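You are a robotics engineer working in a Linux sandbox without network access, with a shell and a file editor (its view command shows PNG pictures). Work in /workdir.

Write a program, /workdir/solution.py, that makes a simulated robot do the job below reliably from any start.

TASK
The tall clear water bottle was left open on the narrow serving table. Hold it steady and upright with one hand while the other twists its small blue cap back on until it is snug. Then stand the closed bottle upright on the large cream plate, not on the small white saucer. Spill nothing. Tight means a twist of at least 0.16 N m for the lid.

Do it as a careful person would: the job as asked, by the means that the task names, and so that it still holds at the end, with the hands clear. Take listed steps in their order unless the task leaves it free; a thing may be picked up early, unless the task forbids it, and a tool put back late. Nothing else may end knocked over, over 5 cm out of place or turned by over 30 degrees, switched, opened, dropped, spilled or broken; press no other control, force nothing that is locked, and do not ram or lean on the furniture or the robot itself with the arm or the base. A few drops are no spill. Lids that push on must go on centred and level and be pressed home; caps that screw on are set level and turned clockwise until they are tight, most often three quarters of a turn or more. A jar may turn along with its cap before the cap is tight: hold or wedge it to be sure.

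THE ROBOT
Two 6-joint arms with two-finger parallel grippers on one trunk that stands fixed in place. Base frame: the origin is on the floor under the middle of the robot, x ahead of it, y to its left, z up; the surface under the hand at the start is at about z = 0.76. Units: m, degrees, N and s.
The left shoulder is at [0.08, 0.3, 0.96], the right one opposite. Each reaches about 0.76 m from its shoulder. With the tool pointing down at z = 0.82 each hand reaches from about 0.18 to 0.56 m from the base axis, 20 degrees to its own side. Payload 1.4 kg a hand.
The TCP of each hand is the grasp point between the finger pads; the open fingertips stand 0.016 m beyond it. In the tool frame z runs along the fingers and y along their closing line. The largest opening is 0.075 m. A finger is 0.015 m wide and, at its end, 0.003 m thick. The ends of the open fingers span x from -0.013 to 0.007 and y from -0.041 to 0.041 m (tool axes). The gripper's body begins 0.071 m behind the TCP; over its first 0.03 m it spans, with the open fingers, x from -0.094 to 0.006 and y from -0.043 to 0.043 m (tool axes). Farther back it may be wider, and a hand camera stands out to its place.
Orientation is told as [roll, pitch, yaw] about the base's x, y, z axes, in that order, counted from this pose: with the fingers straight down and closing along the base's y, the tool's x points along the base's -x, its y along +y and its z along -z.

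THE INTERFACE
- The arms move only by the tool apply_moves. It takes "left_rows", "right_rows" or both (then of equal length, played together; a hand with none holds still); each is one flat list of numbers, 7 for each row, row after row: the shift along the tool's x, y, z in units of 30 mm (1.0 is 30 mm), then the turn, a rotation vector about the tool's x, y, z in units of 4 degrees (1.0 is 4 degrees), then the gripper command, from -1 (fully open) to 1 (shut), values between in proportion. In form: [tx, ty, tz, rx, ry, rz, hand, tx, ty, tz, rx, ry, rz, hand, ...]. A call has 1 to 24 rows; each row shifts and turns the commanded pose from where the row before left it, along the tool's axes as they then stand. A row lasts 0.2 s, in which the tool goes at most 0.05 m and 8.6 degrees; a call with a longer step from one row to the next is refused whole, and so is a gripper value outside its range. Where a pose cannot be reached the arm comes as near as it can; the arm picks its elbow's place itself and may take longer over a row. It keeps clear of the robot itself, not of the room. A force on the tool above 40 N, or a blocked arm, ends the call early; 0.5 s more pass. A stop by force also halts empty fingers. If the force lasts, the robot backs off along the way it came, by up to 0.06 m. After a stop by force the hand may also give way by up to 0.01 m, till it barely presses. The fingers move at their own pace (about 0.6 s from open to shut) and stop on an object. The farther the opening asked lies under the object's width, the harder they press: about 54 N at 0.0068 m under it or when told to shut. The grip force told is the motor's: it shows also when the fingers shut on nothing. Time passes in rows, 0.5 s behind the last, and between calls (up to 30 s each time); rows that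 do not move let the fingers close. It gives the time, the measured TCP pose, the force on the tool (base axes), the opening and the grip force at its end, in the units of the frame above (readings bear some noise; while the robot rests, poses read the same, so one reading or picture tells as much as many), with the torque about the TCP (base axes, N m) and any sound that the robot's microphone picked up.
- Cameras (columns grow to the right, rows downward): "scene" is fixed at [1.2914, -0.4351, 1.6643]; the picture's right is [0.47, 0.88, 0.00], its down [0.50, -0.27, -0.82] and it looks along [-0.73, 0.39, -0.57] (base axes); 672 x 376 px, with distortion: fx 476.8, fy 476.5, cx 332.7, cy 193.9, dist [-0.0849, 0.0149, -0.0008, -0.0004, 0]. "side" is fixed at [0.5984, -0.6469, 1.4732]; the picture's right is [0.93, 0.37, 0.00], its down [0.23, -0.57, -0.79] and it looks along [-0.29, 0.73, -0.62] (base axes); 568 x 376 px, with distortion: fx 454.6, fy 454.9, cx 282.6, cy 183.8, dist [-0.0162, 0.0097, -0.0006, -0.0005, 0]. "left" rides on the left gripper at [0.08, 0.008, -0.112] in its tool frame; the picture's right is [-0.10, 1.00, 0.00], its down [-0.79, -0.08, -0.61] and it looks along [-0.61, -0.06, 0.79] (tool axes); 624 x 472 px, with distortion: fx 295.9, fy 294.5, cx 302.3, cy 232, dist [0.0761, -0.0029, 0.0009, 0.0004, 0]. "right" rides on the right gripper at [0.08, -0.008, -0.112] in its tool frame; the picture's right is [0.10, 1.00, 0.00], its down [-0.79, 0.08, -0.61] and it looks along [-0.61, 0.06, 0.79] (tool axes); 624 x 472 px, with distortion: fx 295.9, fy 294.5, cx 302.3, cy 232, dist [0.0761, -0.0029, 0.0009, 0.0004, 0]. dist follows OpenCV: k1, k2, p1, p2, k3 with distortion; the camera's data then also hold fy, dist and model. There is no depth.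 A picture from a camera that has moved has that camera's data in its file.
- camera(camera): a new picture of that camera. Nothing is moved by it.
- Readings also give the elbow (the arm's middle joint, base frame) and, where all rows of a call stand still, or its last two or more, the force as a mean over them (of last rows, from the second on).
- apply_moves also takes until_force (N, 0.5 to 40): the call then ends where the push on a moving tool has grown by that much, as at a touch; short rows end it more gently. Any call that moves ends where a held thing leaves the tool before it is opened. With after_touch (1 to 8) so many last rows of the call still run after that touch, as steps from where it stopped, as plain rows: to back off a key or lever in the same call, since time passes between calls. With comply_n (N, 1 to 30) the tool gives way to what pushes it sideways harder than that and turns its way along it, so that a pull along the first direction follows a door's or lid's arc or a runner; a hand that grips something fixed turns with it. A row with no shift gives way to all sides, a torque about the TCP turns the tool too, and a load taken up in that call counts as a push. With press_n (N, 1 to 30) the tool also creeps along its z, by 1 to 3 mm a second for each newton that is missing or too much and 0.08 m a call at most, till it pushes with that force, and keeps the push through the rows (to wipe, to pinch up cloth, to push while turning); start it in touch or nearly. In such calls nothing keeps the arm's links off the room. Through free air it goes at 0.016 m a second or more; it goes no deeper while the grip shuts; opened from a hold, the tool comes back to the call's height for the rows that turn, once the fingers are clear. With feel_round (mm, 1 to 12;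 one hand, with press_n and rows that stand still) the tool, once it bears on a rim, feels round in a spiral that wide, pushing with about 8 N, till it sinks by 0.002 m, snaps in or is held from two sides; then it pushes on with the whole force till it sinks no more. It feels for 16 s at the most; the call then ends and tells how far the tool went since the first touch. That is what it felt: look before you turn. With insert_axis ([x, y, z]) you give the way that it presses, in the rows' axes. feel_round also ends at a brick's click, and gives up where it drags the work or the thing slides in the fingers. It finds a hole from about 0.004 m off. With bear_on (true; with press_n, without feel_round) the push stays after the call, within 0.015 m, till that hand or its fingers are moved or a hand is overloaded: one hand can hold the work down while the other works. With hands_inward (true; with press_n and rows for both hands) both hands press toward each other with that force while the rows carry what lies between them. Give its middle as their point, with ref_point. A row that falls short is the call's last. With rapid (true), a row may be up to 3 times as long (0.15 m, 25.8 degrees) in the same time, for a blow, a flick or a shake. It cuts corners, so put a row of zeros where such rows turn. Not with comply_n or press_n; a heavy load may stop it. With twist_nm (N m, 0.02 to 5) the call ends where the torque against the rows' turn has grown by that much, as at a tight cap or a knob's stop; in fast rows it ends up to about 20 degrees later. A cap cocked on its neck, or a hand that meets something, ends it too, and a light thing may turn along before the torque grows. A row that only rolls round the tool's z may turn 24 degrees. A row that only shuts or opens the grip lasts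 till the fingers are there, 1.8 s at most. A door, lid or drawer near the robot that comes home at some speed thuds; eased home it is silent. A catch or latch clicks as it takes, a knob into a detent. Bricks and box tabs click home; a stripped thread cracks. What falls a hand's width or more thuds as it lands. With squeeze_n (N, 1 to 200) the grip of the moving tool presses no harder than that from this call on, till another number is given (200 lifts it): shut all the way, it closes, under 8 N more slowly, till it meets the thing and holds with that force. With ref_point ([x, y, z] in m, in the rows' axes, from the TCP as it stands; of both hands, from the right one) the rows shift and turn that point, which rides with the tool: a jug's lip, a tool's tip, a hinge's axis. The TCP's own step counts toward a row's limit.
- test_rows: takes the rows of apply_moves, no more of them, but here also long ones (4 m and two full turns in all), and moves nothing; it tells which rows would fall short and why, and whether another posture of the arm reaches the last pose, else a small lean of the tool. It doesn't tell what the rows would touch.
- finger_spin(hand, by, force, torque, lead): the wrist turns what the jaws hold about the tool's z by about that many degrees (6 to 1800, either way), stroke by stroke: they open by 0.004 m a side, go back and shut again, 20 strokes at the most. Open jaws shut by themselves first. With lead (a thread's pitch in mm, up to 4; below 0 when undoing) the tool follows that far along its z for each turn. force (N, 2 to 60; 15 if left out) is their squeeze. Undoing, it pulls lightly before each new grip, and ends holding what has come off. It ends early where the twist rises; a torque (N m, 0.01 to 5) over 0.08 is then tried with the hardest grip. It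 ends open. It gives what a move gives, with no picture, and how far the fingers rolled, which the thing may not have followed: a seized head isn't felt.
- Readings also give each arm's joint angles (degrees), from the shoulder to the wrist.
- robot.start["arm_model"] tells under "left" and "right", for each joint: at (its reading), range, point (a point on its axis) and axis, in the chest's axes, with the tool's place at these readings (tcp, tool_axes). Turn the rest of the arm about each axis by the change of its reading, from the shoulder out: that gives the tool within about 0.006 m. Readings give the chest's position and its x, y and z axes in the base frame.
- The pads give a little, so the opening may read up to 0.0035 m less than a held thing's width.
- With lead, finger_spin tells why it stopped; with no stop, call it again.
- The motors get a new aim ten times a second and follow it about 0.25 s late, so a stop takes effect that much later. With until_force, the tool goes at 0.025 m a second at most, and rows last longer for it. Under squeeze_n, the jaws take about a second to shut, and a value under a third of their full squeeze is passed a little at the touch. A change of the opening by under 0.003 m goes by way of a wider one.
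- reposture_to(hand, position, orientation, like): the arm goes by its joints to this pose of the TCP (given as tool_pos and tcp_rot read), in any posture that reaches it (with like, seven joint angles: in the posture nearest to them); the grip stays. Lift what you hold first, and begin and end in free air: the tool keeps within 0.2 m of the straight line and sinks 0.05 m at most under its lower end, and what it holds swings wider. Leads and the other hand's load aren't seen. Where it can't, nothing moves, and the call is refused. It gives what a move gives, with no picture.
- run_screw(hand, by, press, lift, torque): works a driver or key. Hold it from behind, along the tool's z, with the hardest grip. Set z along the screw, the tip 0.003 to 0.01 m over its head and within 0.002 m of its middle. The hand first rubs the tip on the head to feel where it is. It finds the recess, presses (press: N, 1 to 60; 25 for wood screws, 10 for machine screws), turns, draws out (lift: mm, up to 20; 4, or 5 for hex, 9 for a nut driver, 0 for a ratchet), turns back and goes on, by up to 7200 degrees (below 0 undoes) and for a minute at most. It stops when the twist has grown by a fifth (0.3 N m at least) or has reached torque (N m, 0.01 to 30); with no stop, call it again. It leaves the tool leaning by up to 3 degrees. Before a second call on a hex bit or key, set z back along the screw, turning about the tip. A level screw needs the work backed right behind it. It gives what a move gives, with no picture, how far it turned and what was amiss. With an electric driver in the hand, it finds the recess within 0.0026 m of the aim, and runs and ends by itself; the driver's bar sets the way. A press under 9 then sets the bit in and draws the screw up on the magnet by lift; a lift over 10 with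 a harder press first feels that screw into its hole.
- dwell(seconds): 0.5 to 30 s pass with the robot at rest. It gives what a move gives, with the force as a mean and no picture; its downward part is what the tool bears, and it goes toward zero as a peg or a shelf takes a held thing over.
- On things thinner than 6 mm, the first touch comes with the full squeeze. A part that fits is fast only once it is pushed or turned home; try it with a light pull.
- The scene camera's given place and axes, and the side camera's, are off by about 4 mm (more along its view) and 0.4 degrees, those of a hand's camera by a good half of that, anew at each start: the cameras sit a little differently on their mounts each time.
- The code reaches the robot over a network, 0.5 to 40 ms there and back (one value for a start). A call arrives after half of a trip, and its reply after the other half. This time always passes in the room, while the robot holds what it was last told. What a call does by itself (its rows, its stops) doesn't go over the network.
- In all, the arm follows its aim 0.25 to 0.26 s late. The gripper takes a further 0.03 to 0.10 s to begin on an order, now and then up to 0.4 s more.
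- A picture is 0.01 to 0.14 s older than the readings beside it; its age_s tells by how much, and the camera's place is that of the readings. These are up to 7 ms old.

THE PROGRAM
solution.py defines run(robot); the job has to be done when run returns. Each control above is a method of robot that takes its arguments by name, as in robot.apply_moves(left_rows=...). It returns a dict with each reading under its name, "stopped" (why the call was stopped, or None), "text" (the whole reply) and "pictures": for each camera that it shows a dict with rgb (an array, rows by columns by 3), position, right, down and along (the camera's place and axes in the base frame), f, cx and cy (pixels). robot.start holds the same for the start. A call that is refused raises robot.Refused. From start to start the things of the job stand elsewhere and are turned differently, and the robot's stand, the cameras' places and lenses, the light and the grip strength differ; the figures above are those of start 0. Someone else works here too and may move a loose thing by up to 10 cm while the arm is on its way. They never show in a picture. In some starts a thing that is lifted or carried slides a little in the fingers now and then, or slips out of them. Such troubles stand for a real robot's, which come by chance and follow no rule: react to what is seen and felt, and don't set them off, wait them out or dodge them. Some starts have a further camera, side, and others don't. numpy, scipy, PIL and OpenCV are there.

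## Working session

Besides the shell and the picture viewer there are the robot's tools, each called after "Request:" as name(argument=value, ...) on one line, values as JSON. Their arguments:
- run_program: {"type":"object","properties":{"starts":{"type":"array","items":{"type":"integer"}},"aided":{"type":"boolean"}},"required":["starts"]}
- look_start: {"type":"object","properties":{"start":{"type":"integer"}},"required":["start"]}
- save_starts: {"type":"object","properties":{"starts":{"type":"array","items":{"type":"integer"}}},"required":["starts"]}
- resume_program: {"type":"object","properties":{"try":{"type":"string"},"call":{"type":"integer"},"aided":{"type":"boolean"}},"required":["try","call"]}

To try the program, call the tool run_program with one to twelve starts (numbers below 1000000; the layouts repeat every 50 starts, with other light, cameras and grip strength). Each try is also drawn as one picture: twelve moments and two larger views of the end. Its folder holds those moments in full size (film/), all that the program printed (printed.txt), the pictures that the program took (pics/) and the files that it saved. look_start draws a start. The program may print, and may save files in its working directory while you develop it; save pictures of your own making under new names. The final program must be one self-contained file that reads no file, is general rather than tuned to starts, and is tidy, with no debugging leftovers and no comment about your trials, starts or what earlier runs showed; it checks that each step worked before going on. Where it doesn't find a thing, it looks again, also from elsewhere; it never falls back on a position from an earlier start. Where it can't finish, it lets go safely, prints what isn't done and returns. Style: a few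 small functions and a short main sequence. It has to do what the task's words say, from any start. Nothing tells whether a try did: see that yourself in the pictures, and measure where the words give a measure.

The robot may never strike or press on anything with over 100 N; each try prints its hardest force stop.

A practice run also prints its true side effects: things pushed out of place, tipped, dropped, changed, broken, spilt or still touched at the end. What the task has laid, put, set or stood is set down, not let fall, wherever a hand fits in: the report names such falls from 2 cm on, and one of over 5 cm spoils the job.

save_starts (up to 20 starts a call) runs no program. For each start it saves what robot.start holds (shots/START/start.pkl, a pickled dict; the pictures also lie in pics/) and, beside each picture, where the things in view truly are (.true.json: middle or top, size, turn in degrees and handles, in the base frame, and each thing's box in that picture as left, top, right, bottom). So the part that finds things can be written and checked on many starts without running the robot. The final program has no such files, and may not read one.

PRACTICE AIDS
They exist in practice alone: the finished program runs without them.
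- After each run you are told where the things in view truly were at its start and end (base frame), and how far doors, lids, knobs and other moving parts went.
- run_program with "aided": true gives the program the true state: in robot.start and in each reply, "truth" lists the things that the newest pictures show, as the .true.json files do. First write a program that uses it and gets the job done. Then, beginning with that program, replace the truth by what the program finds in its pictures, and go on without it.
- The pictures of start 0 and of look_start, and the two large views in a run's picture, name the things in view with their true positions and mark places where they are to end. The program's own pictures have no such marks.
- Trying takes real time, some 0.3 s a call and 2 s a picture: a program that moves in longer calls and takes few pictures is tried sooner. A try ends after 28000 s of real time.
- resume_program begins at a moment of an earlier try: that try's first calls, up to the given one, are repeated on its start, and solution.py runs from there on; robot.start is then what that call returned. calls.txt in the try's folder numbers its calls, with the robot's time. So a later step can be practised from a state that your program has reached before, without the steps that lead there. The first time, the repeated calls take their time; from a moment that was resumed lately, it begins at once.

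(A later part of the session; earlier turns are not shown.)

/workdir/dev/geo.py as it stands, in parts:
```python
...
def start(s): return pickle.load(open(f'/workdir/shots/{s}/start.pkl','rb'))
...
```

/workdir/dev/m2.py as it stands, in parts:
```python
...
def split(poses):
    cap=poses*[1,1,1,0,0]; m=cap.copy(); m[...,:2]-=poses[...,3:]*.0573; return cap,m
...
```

Request:
run_program(starts=[196,201,224,152,153,204,205,206], aided=true)

```text
start 196: the program ran to its end; ended at 367 s after 303 calls; force stops 0; side effects: none; picture: runs/046_start196/film.png
truly, at the start (base frame, m): water bottle middle [0.467, 0.014, 0.866], turned -110.0 degrees; side plate middle [0.124, 0.58, 0.77], turned -2.0 degrees; lid middle [0.617, 0.062, 0.766], turned -45.0 degrees; cloth napkin middle [0.759, 0.405, 0.768]; paper tissue middle [0.533, 0.69, 0.763]
truly, at the end (base frame, m): water bottle middle [0.106, 0.583, 0.873], turned 21.0 degrees; side plate middle [0.124, 0.58, 0.77], turned -2.0 degrees; lid middle [0.106, 0.583, 0.976], turned -176.0 degrees
[114 p27] SEATED after 4 want [0.2,-0.2] B[419,92,867]t1 C[419,91,973]t1y-30
Trouble: the right hand did not get to its place
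[130 p30] TROUBLE the right hand did not get to its place B[420,93,867]t1 C[422,92,973]t1y-30
Trouble: the right hand did not get to its place
[153 p33] TROUBLE the right hand did not get to its place B[420,92,867]t1 C[422,91,973]t1y-30
[244 p49] stroke True 49.14 [np.float64(-0.1), np.float64(0.3), np.float64(0.34)] 30.9 B[421,92,867]t1 C[423,91,970]t1y66
[246 p49] turned 266.25
[285 p68] watch 0.71 10.6 -0.5 true 12.9
[296 p73] end 0.85 [0.400,-1.200] [-18,3] B[106,583,873]t0 C[106,583,976]t0y-176
[303 p75] time 366.6
Done.

start 201: the program ran to its end; ended at 211 s after 166 calls; force stops 0; side effects: none; picture: runs/046_start201/film.png
truly, at the start (base frame, m): water bottle middle [0.442, -0.275, 0.866], turned 6.0 degrees; side plate middle [0.414, 0.141, 0.77], turned 5.0 degrees; lid middle [0.438, -0.34, 0.766], turned -90.0 degrees
truly, at the end (base frame, m): water bottle middle [0.419, 0.143, 0.873], turned 52.0 degrees; side plate middle [0.414, 0.141, 0.77], turned 5.0 degrees; lid middle [0.419, 0.143, 0.976], turned 82.0 degrees
[98 p24] SEATED after 1 want [0.5,0.0] B[410,-186,867]t0 C[410,-186,973]t0y-66
[125 p29] stroke True 97.42 [np.float64(-0.09), np.float64(0.3), np.float64(0.39)] 30.6 B[409,-188,867]t1 C[408,-187,970]t1y29
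[127 p29] turned 265.59
[160 p44] end 0.9 [-0.500,0.600] [5,2] B[419,143,873]t0 C[419,143,976]t0y82
[166 p46] time 210.8
Done.

start 224: the program ran to its end; ended at 358 s after 283 calls; force stops 0; side effects: none; picture: runs/046_start224/film.png
truly, at the start (base frame, m): water bottle middle [0.575, 0.04, 0.866], turned 93.0 degrees; side plate middle [0.364, 0.363, 0.77], turned 55.0 degrees; cloth napkin middle [0.724, 0.369, 0.768]; lid middle [0.669, -0.061, 0.766], turned -45.0 degrees; paper tissue middle [0.498, 0.655, 0.763]
truly, at the end (base frame, m): water bottle middle [0.368, 0.365, 0.873], turned 178.0 degrees; side plate middle [0.364, 0.363, 0.77], turned 55.0 degrees; lid middle [0.368, 0.365, 0.976], turned 152.0 degrees
[101 p25] SEATED after 2 want [-0.2,0.0] B[488,107,867]t0 C[489,108,973]t0y-22
Trouble: the bottle's neck is not where it should be
[113 p28] TROUBLE the bottle's neck is not where it should be B[488,107,867]t0 C[488,106,973]t0y-32
Trouble: the bottle's neck is not where it should be
[177 p38] TROUBLE the bottle's neck is not where it should be B[489,108,867]t0 C[489,108,972]t0y-138
[244 p50] stroke True 8.15 [np.float64(-0.29), np.float64(0.23), np.float64(0.37)] 30.9 B[489,108,867]t1 C[490,108,970]t1y71
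[246 p50] turned 274.37
[249 p50] RESYNC right [-7,1,4]
[277 p64] end 0.92 [4.100,-1.600] [4,2] B[368,365,873]t0 C[368,365,976]t0y152
[283 p66] time 358.3
Done.

start 152: the program ran to its end; ended at 379 s after 311 calls; force stops 0; side effects: none; picture: runs/046_start152/film.png
truly, at the start (base frame, m): water bottle middle [0.504, -0.282, 0.866], turned 118.0 degrees; side plate middle [0.582, 0.335, 0.77], turned 47.0 degrees; lid middle [0.63, -0.293, 0.766], turned -90.0 degrees
truly, at the end (base frame, m): water bottle middle [0.602, 0.334, 0.873], turned 168.0 degrees; side plate middle [0.582, 0.335, 0.77], turned 47.0 degrees; lid middle [0.602, 0.334, 0.976], turned 61.0 degrees
[44 p12] SLID 58 50.2 B[495,-285,868]t5 C[630,-293,766]t0y-90
Trouble: the bottle slipped in the hand
[46 p12] TROUBLE the bottle slipped in the hand B[505,-283,866]t0 C[630,-293,766]t0y-90
[186 p45] SEATED after 1 want [0.5,0.0] B[507,-150,867]t0 C[506,-150,973]t1y-80
[260 p58] stroke True 8.09 [np.float64(-0.29), np.float64(0.21), np.float64(0.38)] 30.9 B[504,-153,867]t1 C[502,-153,970]t1y12
[262 p58] turned 267.84
[273 p63] watch 0.75 9.1 0.0 true 7.2
[305 p78] end 0.93 [-2.000,-1.600] [20,-1] B[602,334,873]t0 C[602,334,976]t0y61
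[311 p80] time 378.6
Done.

start 153: the program ran to its end; ended at 305 s after 247 calls; force stops 0; side effects: none; picture: runs/046_start153/film.png
truly, at the start (base frame, m): water bottle middle [0.526, -0.334, 0.866], turned -32.0 degrees; side plate middle [0.442, 0.163, 0.77], turned 81.0 degrees; lid middle [0.48, -0.46, 0.766], turned -90.0 degrees
truly, at the end (base frame, m): water bottle middle [0.451, 0.17, 0.873], turned 51.0 degrees; side plate middle [0.442, 0.163, 0.77], turned 82.0 degrees; lid middle [0.451, 0.17, 0.976], turned 98.0 degrees
[151 p38] SEATED after 8 want [3.0,0.0] B[468,-197,867]t0 C[468,-197,974]t4y-62
[204 p47] stroke True 24.88 [np.float64(-0.12), np.float64(0.29), np.float64(0.36)] 31.0 B[467,-199,867]t1 C[466,-200,970]t1y31
[206 p47] turned 267.25
[241 p63] end 0.84 [-1.200,1.600] [9,7] B[451,170,873]t0 C[451,170,976]t0y98
[247 p65] time 305.2
Done.

start 204: the program ran to its end; ended at 225 s after 181 calls; force stops 0; side effects: none; picture: runs/046_start204/film.png
truly, at the start (base frame, m): water bottle middle [0.545, -0.158, 0.866], turned -19.0 degrees; side plate middle [0.447, 0.268, 0.77], turned -80.0 degrees; lid middle [0.53, -0.246, 0.766], turned -90.0 degrees
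truly, at the end (base frame, m): water bottle middle [0.446, 0.266, 0.873], turned 50.0 degrees; side plate middle [0.447, 0.268, 0.77], turned -80.0 degrees; lid middle [0.446, 0.266, 0.976], turned 93.0 degrees
[93 p24] SEATED after 1 want [0.5,0.0] B[479,-89,867]t0 C[480,-89,973]t0y-71
[138 p32] stroke True 73.07 [np.float64(-0.07), np.float64(0.23), np.float64(0.31), np.float64(0.36)] 30.7 B[480,-91,867]t3 C[482,-95,971]t3y25
[140 p32] turned 265.67
[175 p48] end 0.84 [-2.300,0.400] [-1,-2] B[446,266,873]t0 C[446,266,976]t0y93
[181 p50] time 225.3
Done.

start 205: the program ran to its end; ended at 245 s after 196 calls; force stops 0; side effects: none; picture: runs/046_start205/film.png
truly, at the start (base frame, m): water bottle middle [0.349, -0.174, 0.866], turned -25.0 degrees; side plate middle [0.471, 0.247, 0.77], turned -7.0 degrees; lid middle [0.409, -0.29, 0.766], turned -90.0 degrees
truly, at the end (base frame, m): water bottle middle [0.49, 0.24, 0.873], turned 40.0 degrees; side plate middle [0.471, 0.247, 0.77], turned -7.0 degrees; lid middle [0.49, 0.24, 0.976], turned 93.0 degrees
[112 p28] SEATED after 6 want [-0.8,0.2] B[376,-131,867]t0 C[377,-131,973]t0y-62
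[153 p36] stroke True 92.09 [np.float64(-0.09), np.float64(0.26), np.float64(0.3), np.float64(0.33)] 30.8 B[377,-130,867]t1 C[377,-129,970]t1y32
[155 p36] turned 267.0
[190 p52] end 0.89 [-1.600,-0.500] [19,-7] B[490,240,873]t0 C[490,240,976]t0y93
[196 p54] time 244.8
Done.

start 206: the program ran to its end; ended at 245 s after 200 calls; force stops 0; side effects: none; picture: runs/046_start206/film.png
truly, at the start (base frame, m): water bottle middle [0.504, -0.232, 0.866], turned -104.0 degrees; side plate middle [0.603, 0.249, 0.77], turned 142.0 degrees; lid middle [0.63, -0.267, 0.766], turned -90.0 degrees
truly, at the end (base frame, m): water bottle middle [0.602, 0.248, 0.873], turned -54.0 degrees; side plate middle [0.603, 0.249, 0.77], turned 142.0 degrees; lid middle [0.602, 0.248, 0.976], turned 60.0 degrees
, tilt: [-6.2, 56.5]']
[139 p32] TEXT regrip ['head pan, tilt: [-6.2, 56.5]']
[140 p32] TEXT regrip ['head pan, tilt: [-6.2, 56.5]']
[141 p32] TEXT regrip ['head pan, tilt: [-6.2, 56.5]']
[142 p32] TEXT regrip ['head pan, tilt: [-6.2, 56.5]']
[144 p33] TEXT regrip ['head pan, tilt: [-6.2, 56.5]']
[145 p33] TEXT regrip ['head pan, tilt: [-6.2, 56.5]']
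[146 p33] TEXT regrip ['head pan, tilt: [-6.2, 56.5]']
[147 p33] TEXT regrip ['head pan, tilt: [-6.2, 56.5]']
[149 p34] TEXT regrip ['head pan, tilt: [-6.2, 56.5]']
[150 p34] TEXT regrip ['head pan, tilt: [-6.2, 56.5]']
[151 p34] TEXT regrip ['head pan, tilt: [-6.2, 56.5]']
[152 p34] TEXT regrip ['head pan, tilt: [-6.2, 56.5]']
[154 p35] TEXT regrip ['head pan, tilt: [-6.2, 56.5]']
[155 p35] TEXT swing ['head pan, tilt: [-6.2, 56.5]']
[156 p35] TEXT swing ['head pan, tilt: [-6.2, 56.5]']
[157 p35] TEXT swing ['head pan, tilt: [-6.2, 56.5]']
[157 p35] stroke True 10.36 [np.float64(-0.12), np.float64(0.19), np.float64(0.36)] 30.7 B[497,-133,867]t0 C[497,-133,970]t0y21
[158 p35] TEXT stroke ['head pan, tilt: [-6.2, 56.5]']
[159 p35] TEXT stroke ['head pan, tilt: [-6.2, 56.5]']
[159 p35] turned 266.66
[160 p35] TEXT park ['head pan, tilt: [-6.2, 56.5]']
[161 p35] TEXT park ['head pan, tilt: [-6.2, 56.5]']
[162 p35] TEXT park ['head pan, tilt: [-6.2, 56.5]']
[165 p37] TEXT bear ['head pan, tilt: [-6.2, 56.5]']
[167 p38] TEXT bear ['head pan, tilt: [-6.2, 56.5]']
[169 p39] TEXT bear ['head pan, tilt: [-6.2, 56.5]']
[171 p40] TEXT bear ['head pan, tilt: [-6.2, 56.5]']
[173 p41] TEXT bear ['head pan, tilt: [-6.2, 56.5]']
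[175 p42] TEXT bear ['head pan, tilt: [-6.2, 56.5]']
[177 p43] TEXT bear ['head pan, tilt: [-6.2, 56.5]']
[179 p44] TEXT bear ['head pan, tilt: [-6.2, 56.5]']
[181 p45] TEXT bear ['head pan, tilt: [-6.2, 56.5]']
[183 p46] TEXT bear ['head pan, tilt: [-6.2, 56.5]']
[185 p47] TEXT bear ['head pan, tilt: [-6.2, 56.5]']
[189 p50] TEXT bear ['head pan, tilt: [-6.2, 56.5]']
[190 p50] TEXT bear ['head pan, tilt: [-6.2, 56.5]']
[191 p50] TEXT let_go ['head pan, tilt: [-6.2, 56.5]']
[192 p50] TEXT let_go ['head pan, tilt: [-6.2, 56.5]']
[193 p50] TEXT stand_on_plate ['head pan, tilt: [-6.2, 56.5]']
[194 p51] end 0.88 [3.000,1.600] [-1,-1] B[602,248,873]t0 C[602,248,976]t0y60
[195 p51] TEXT park ['head pan, tilt: [-6.2, 56.5]']
[196 p51] TEXT park ['head pan, tilt: [-6.2, 56.5]']
[197 p51] TEXT park ['head pan, tilt: [-6.2, 56.5]']
[198 p51] TEXT park ['head pan, tilt: [-6.2, 56.5]']
[200 p53] time 244.6
Done.
```

```bash
cd /workdir/dev; python - <<'E'
import pickle,glob
C,st=pickle.load(open('../runs/046_start206/calls.pkl','rb'))
print([k for k in st]); print(st['text'][:1500])
L=pickle.load(open('../runs/046_start206/log.pkl','rb'))
print([(i,w,c) for i,(w,c,r) in enumerate(L)][:12])
for i in (0,len(L)-2): print({k:v for k,v in L[i][2]['pictures'][L[i][1]].items() if k!='rgb'})
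n=0
for f in sorted(glob.glob('../shots/*/start.pkl'),key=lambda f:int(f.split('/')[2])):
    s=pickle.load(open(f,'rb'))
    if any('head' in k for k in s): print(f,list(s['pictures']),[(k,s[k]) for k in s if 'head' in k],s['pictures']['scene']['position'] if 'scene' in s['pictures'] else None)
    n+=1
print(n)
E
sed -n '/SEATED/,/turned/p' ../runs/046_start196/notes.txt | cut -c1-150 | head -24; sed -n '/SEATED/,/turned/p' ../runs/046_start224/notes.txt | cut -c1-150
```

```text
['stopped', 'text', 'time', 'left_tool_pos', 'left_tcp_rot', 'left_wrist_force', 'left_moment', 'left_finger_gap', 'left_finger_force', 'left_joint angles', 'left_elbow', 'right_tool_pos', 'right_tcp_rot', 'right_wrist_force', 'right_moment', 'right_finger_gap', 'right_finger_force', 'right_joint angles', 'right_elbow', 'chest position', 'chest axes', 'head pan, tilt', 'truth', 'arm_model']
time: 0.0
left_tool_pos: [0.3966, 0.301, 0.8854]
left_tcp_rot: [0.4, 0.0, -0.3]
left_wrist_force: [0.9, -0.1, 0.2]
left_moment: [0.03, 0.0, -0.01]
left_finger_gap: 0.0751
left_finger_force: 0.0
left_joint angles: [0.1, 26.7, 0.0, 93.2, 60.1, 90.4, -0.3]
left_elbow: [0.1974, 0.2991, 1.1947]
right_tool_pos: [0.3058, -0.3, 0.884]
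right_tcp_rot: [-0.4, 0.0, 0.4]
right_wrist_force: [0.7, -0.2, -0.6]
right_moment: [0.01, 0.02, -0.02]
right_finger_gap: 0.0751
right_finger_force: 0.0
right_joint angles: [0.2, 8.0, 0.0, 118.3, 53.6, 90.4, -0.1]
right_elbow: [0.1143, -0.3016, 1.2208]
chest position: [-0.0, -0.0001, 0.9601]
chest axes: [[1.0, 0.0, 0.0], [0.0, 1.0, 0.0], [0.0, 0.0, 1.0]]
head pan, tilt: [-6.2, 56.5]
[(0, 'survey', 'scene'), (1, 'survey', 'side'), (2, 'survey', 'right'), (3, 'survey', 'right'), (4, 'survey', 'right'), (5, 'survey', 'left'), (6, 'survey', 'left'), (7, 'take_bottle', 'left'), (8, 'take_bottle', 'scene'), (9, 'take_bottle', 'side'), (10, 'take_bottle', 'left'), (11, 'take_bottle', 'left')]
{'position': array([ 0.0247, -0.0077,  1.4927]), 'right': array([-0.1072, -0.9942,  0.    ]), 'down': array([-0.8295,  0.0894, -0.5513]), 'along': array([ 0.5481, -0.0591, -0.8343]), 'f': 311.5, 'cx': 332.7, 'cy': 193.9, 'fy': 311.3, 'dist': array([-0.0849,  0.0149, -0.0008, -0.0004,  0.    ]), 'model': 'radial', 'age_s': 0.042}
{'position': array([ 0.0247, -0.0076,  1.4927]), 'right': array([-0.1072, -0.9942,  0.    ]), 'down': array([-0.8295,  0.0894, -0.5513]), 'along': array([ 0.5481, -0.0591, -0.8343]), 'f': 311.5, 'cx': 332.7, 'cy': 193.9, 'fy': 311.3, 'dist': array([-0.0849,  0.0149, -0.0008, -0.0004,  0.    ]), 'model': 'radial', 'age_s': 0.026}
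../shots/36/start.pkl ['scene', 'right', 'left', 'side'] [('head pan, tilt', [10.5, 54.7])] [0.0259 0.0133 1.495 ]
../shots/43/start.pkl ['scene', 'right', 'left', 'side'] [('head pan, tilt', [-14.5, 61.9])] [ 0.0169 -0.0162  1.4863]
60
[114 p27] SEATED after 4 want [0.2,-0.2] B[419,92,867]t1 C[419,91,973]t1y-30
[115 p28] neck_capped 0.57 [-0.7,-1.0,1.3]
[115 p28] ranges 42 [109.000,49.000] -1.0
[116 p28] stroke False -0.42 [np.float64(-0.02)] 30.9 B[420,93,867]t1 C[420,91,973]t1y-30
[121 p29] neck_capped 0.56 [12.2,5.1,15.1]
[126 p30] neck_capped 0.78 [-2.9,-2.5,-13.0]
[130 p30] TROUBLE the right hand did not get to its place B[420,93,867]t1 C[422,92,973]t1y-30
[135 p30] ranges 42 [109.000,49.000] -1.0
[141 p31] neck_capped 0.71 [2.8,2.5,1.3]
[144 p32] neck_capped 0.56 [8.7,7.3,11.3]
[149 p33] neck_capped 0.75 [-4.9,-1.0,-7.5]
[153 p33] TROUBLE the right hand did not get to its place B[420,92,867]t1 C[422,91,973]t1y-30
[158 p33] ranges 42 [104.000,49.000] -1.0
[164 p34] neck_capped 0.73 [0.2,-0.1,-0.2]
[167 p35] neck_capped 0.67 [3.5,-0.2,-2.8]
[172 p36] neck_capped 0.72 [-1.9,-1.7,-5.8]
[176 p37] neck_capped 0.65 [-1.3,0.8,0.4]
[178 p37] stroke False 54.45 [np.float64(0.11)] 30.7 B[420,92,867]t1 C[422,91,973]t1y-84
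[183 p38] neck_capped 0.69 [1.1,1.7,0.1]
[188 p39] neck_capped 0.71 [-0.9,-1.5,-2.2]
[193 p40] neck_capped 0.68 [-0.6,1.1,0.4]
[195 p41] neck_capped 0.69 [-0.7,1.2,-0.8]
[197 p41] stroke False 54.38 [np.float64(0.06)] 31.0 B[420,92,867]t1 C[422,91,972]t1y-138
[202 p42] neck_capped 0.66 [0.4,3.3,2.3]
[101 p25] SEATED after 2 want [-0.2,0.0] B[488,107,867]t0 C[489,108,973]t0y-22
[102 p26] neck_capped 0.53 [2.2,2.3,-0.2]
[102 p26] ranges 42 [88.000,33.000] -24.0
[103 p26] stroke False 9.72 [np.float64(0.16)] 31.1 B[488,107,867]t0 C[489,107,973]t1y-31
[108 p27] neck_capped 0.67 [-11.6,-5.2,-19.5]
[113 p28] neck_capped 0.13 [6.1,-7.0,12.8]
[113 p28] TROUBLE the bottle's neck is not where it should be B[488,107,867]t0 C[488,106,973]t0y-32
[117 p28] ranges 42 [88.000,33.000] -24.0
[123 p29] neck_capped 0.66 [-3.7,-2.7,0.4]
[126 p30] neck_capped 0.66 [-2.8,1.8,-10.0]
[130 p31] neck_capped 0.65 [3.6,6.6,11.5]
[135 p32] neck_capped 0.65 [2.7,3.1,1.9]
[140 p33] neck_capped 0.66 [-2.6,-3.0,-6.3]
[146 p33] stroke False 53.8 [np.float64(0.13)] 31.0 B[489,108,867]t1 C[490,108,972]t1y-85
[151 p34] neck_capped 0.59 [-11.1,-11.8,-20.8]
[156 p35] neck_capped 0.45 [10.8,13.0,13.0]
[161 p36] neck_capped 0.61 [-1.0,0.5,1.8]
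[166 p37] neck_capped 0.63 [1.7,-0.1,3.5]
[172 p37] stroke False 54.64 [np.float64(-0.04)] 30.7 B[489,108,867]t0 C[489,108,972]t1y-139
[177 p38] neck_capped 0.39 [-5.3,21.1,15.1]
[177 p38] TROUBLE the bottle's neck is not where it should be B[489,108,867]t0 C[489,108,972]t0y-138
[181 p38] ranges 42 [83.000,33.000] -24.0
[185 p39] neck_capped 0.66 [-4.0,-11.7,-10.1]
[188 p40] neck_capped 0.68 [2.0,3.6,-0.4]
[192 p41] neck_capped 0.65 [-0.7,0.4,0.3]
[194 p41] stroke False 49.23 [np.float64(0.07)] 31.2 B[489,108,867]t0 C[489,107,971]t1y172
[199 p42] neck_capped 0.65 [1.5,1.7,4.3]
[202 p43] neck_capped 0.63 [1.0,0.4,0.4]
[204 p43] stroke False 48.85 [np.float64(0.1)] 30.8 B[489,108,867]t0 C[490,108,971]t1y124
[209 p44] neck_capped 0.68 [0.3,-1.3,-2.6]
[213 p45] neck_capped 0.64 [1.4,1.7,2.3]
[218 p46] neck_capped 0.63 [-1.4,0.4,-0.1]
[220 p46] stroke False 48.13 [np.float64(0.26)] 30.7 B[489,108,867]t1 C[490,108,970]t1y78
[225 p47] neck_capped 0.69 [0.9,-1.1,-0.1]
[230 p48] neck_capped 0.64 [1.3,0.3,0.6]
[235 p49] neck_capped 0.66 [-1.0,0.4,-0.1]
[240 p50] neck_capped 0.69 [-1.3,-0.2,0.6]
[244 p50] stroke True 8.15 [np.float64(-0.29), np.float64(0.23), np.float64(0.37)] 30.9 B[489,108,867]t1 C[490,108,970]t1y71
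[246 p50] turned 274.37
```

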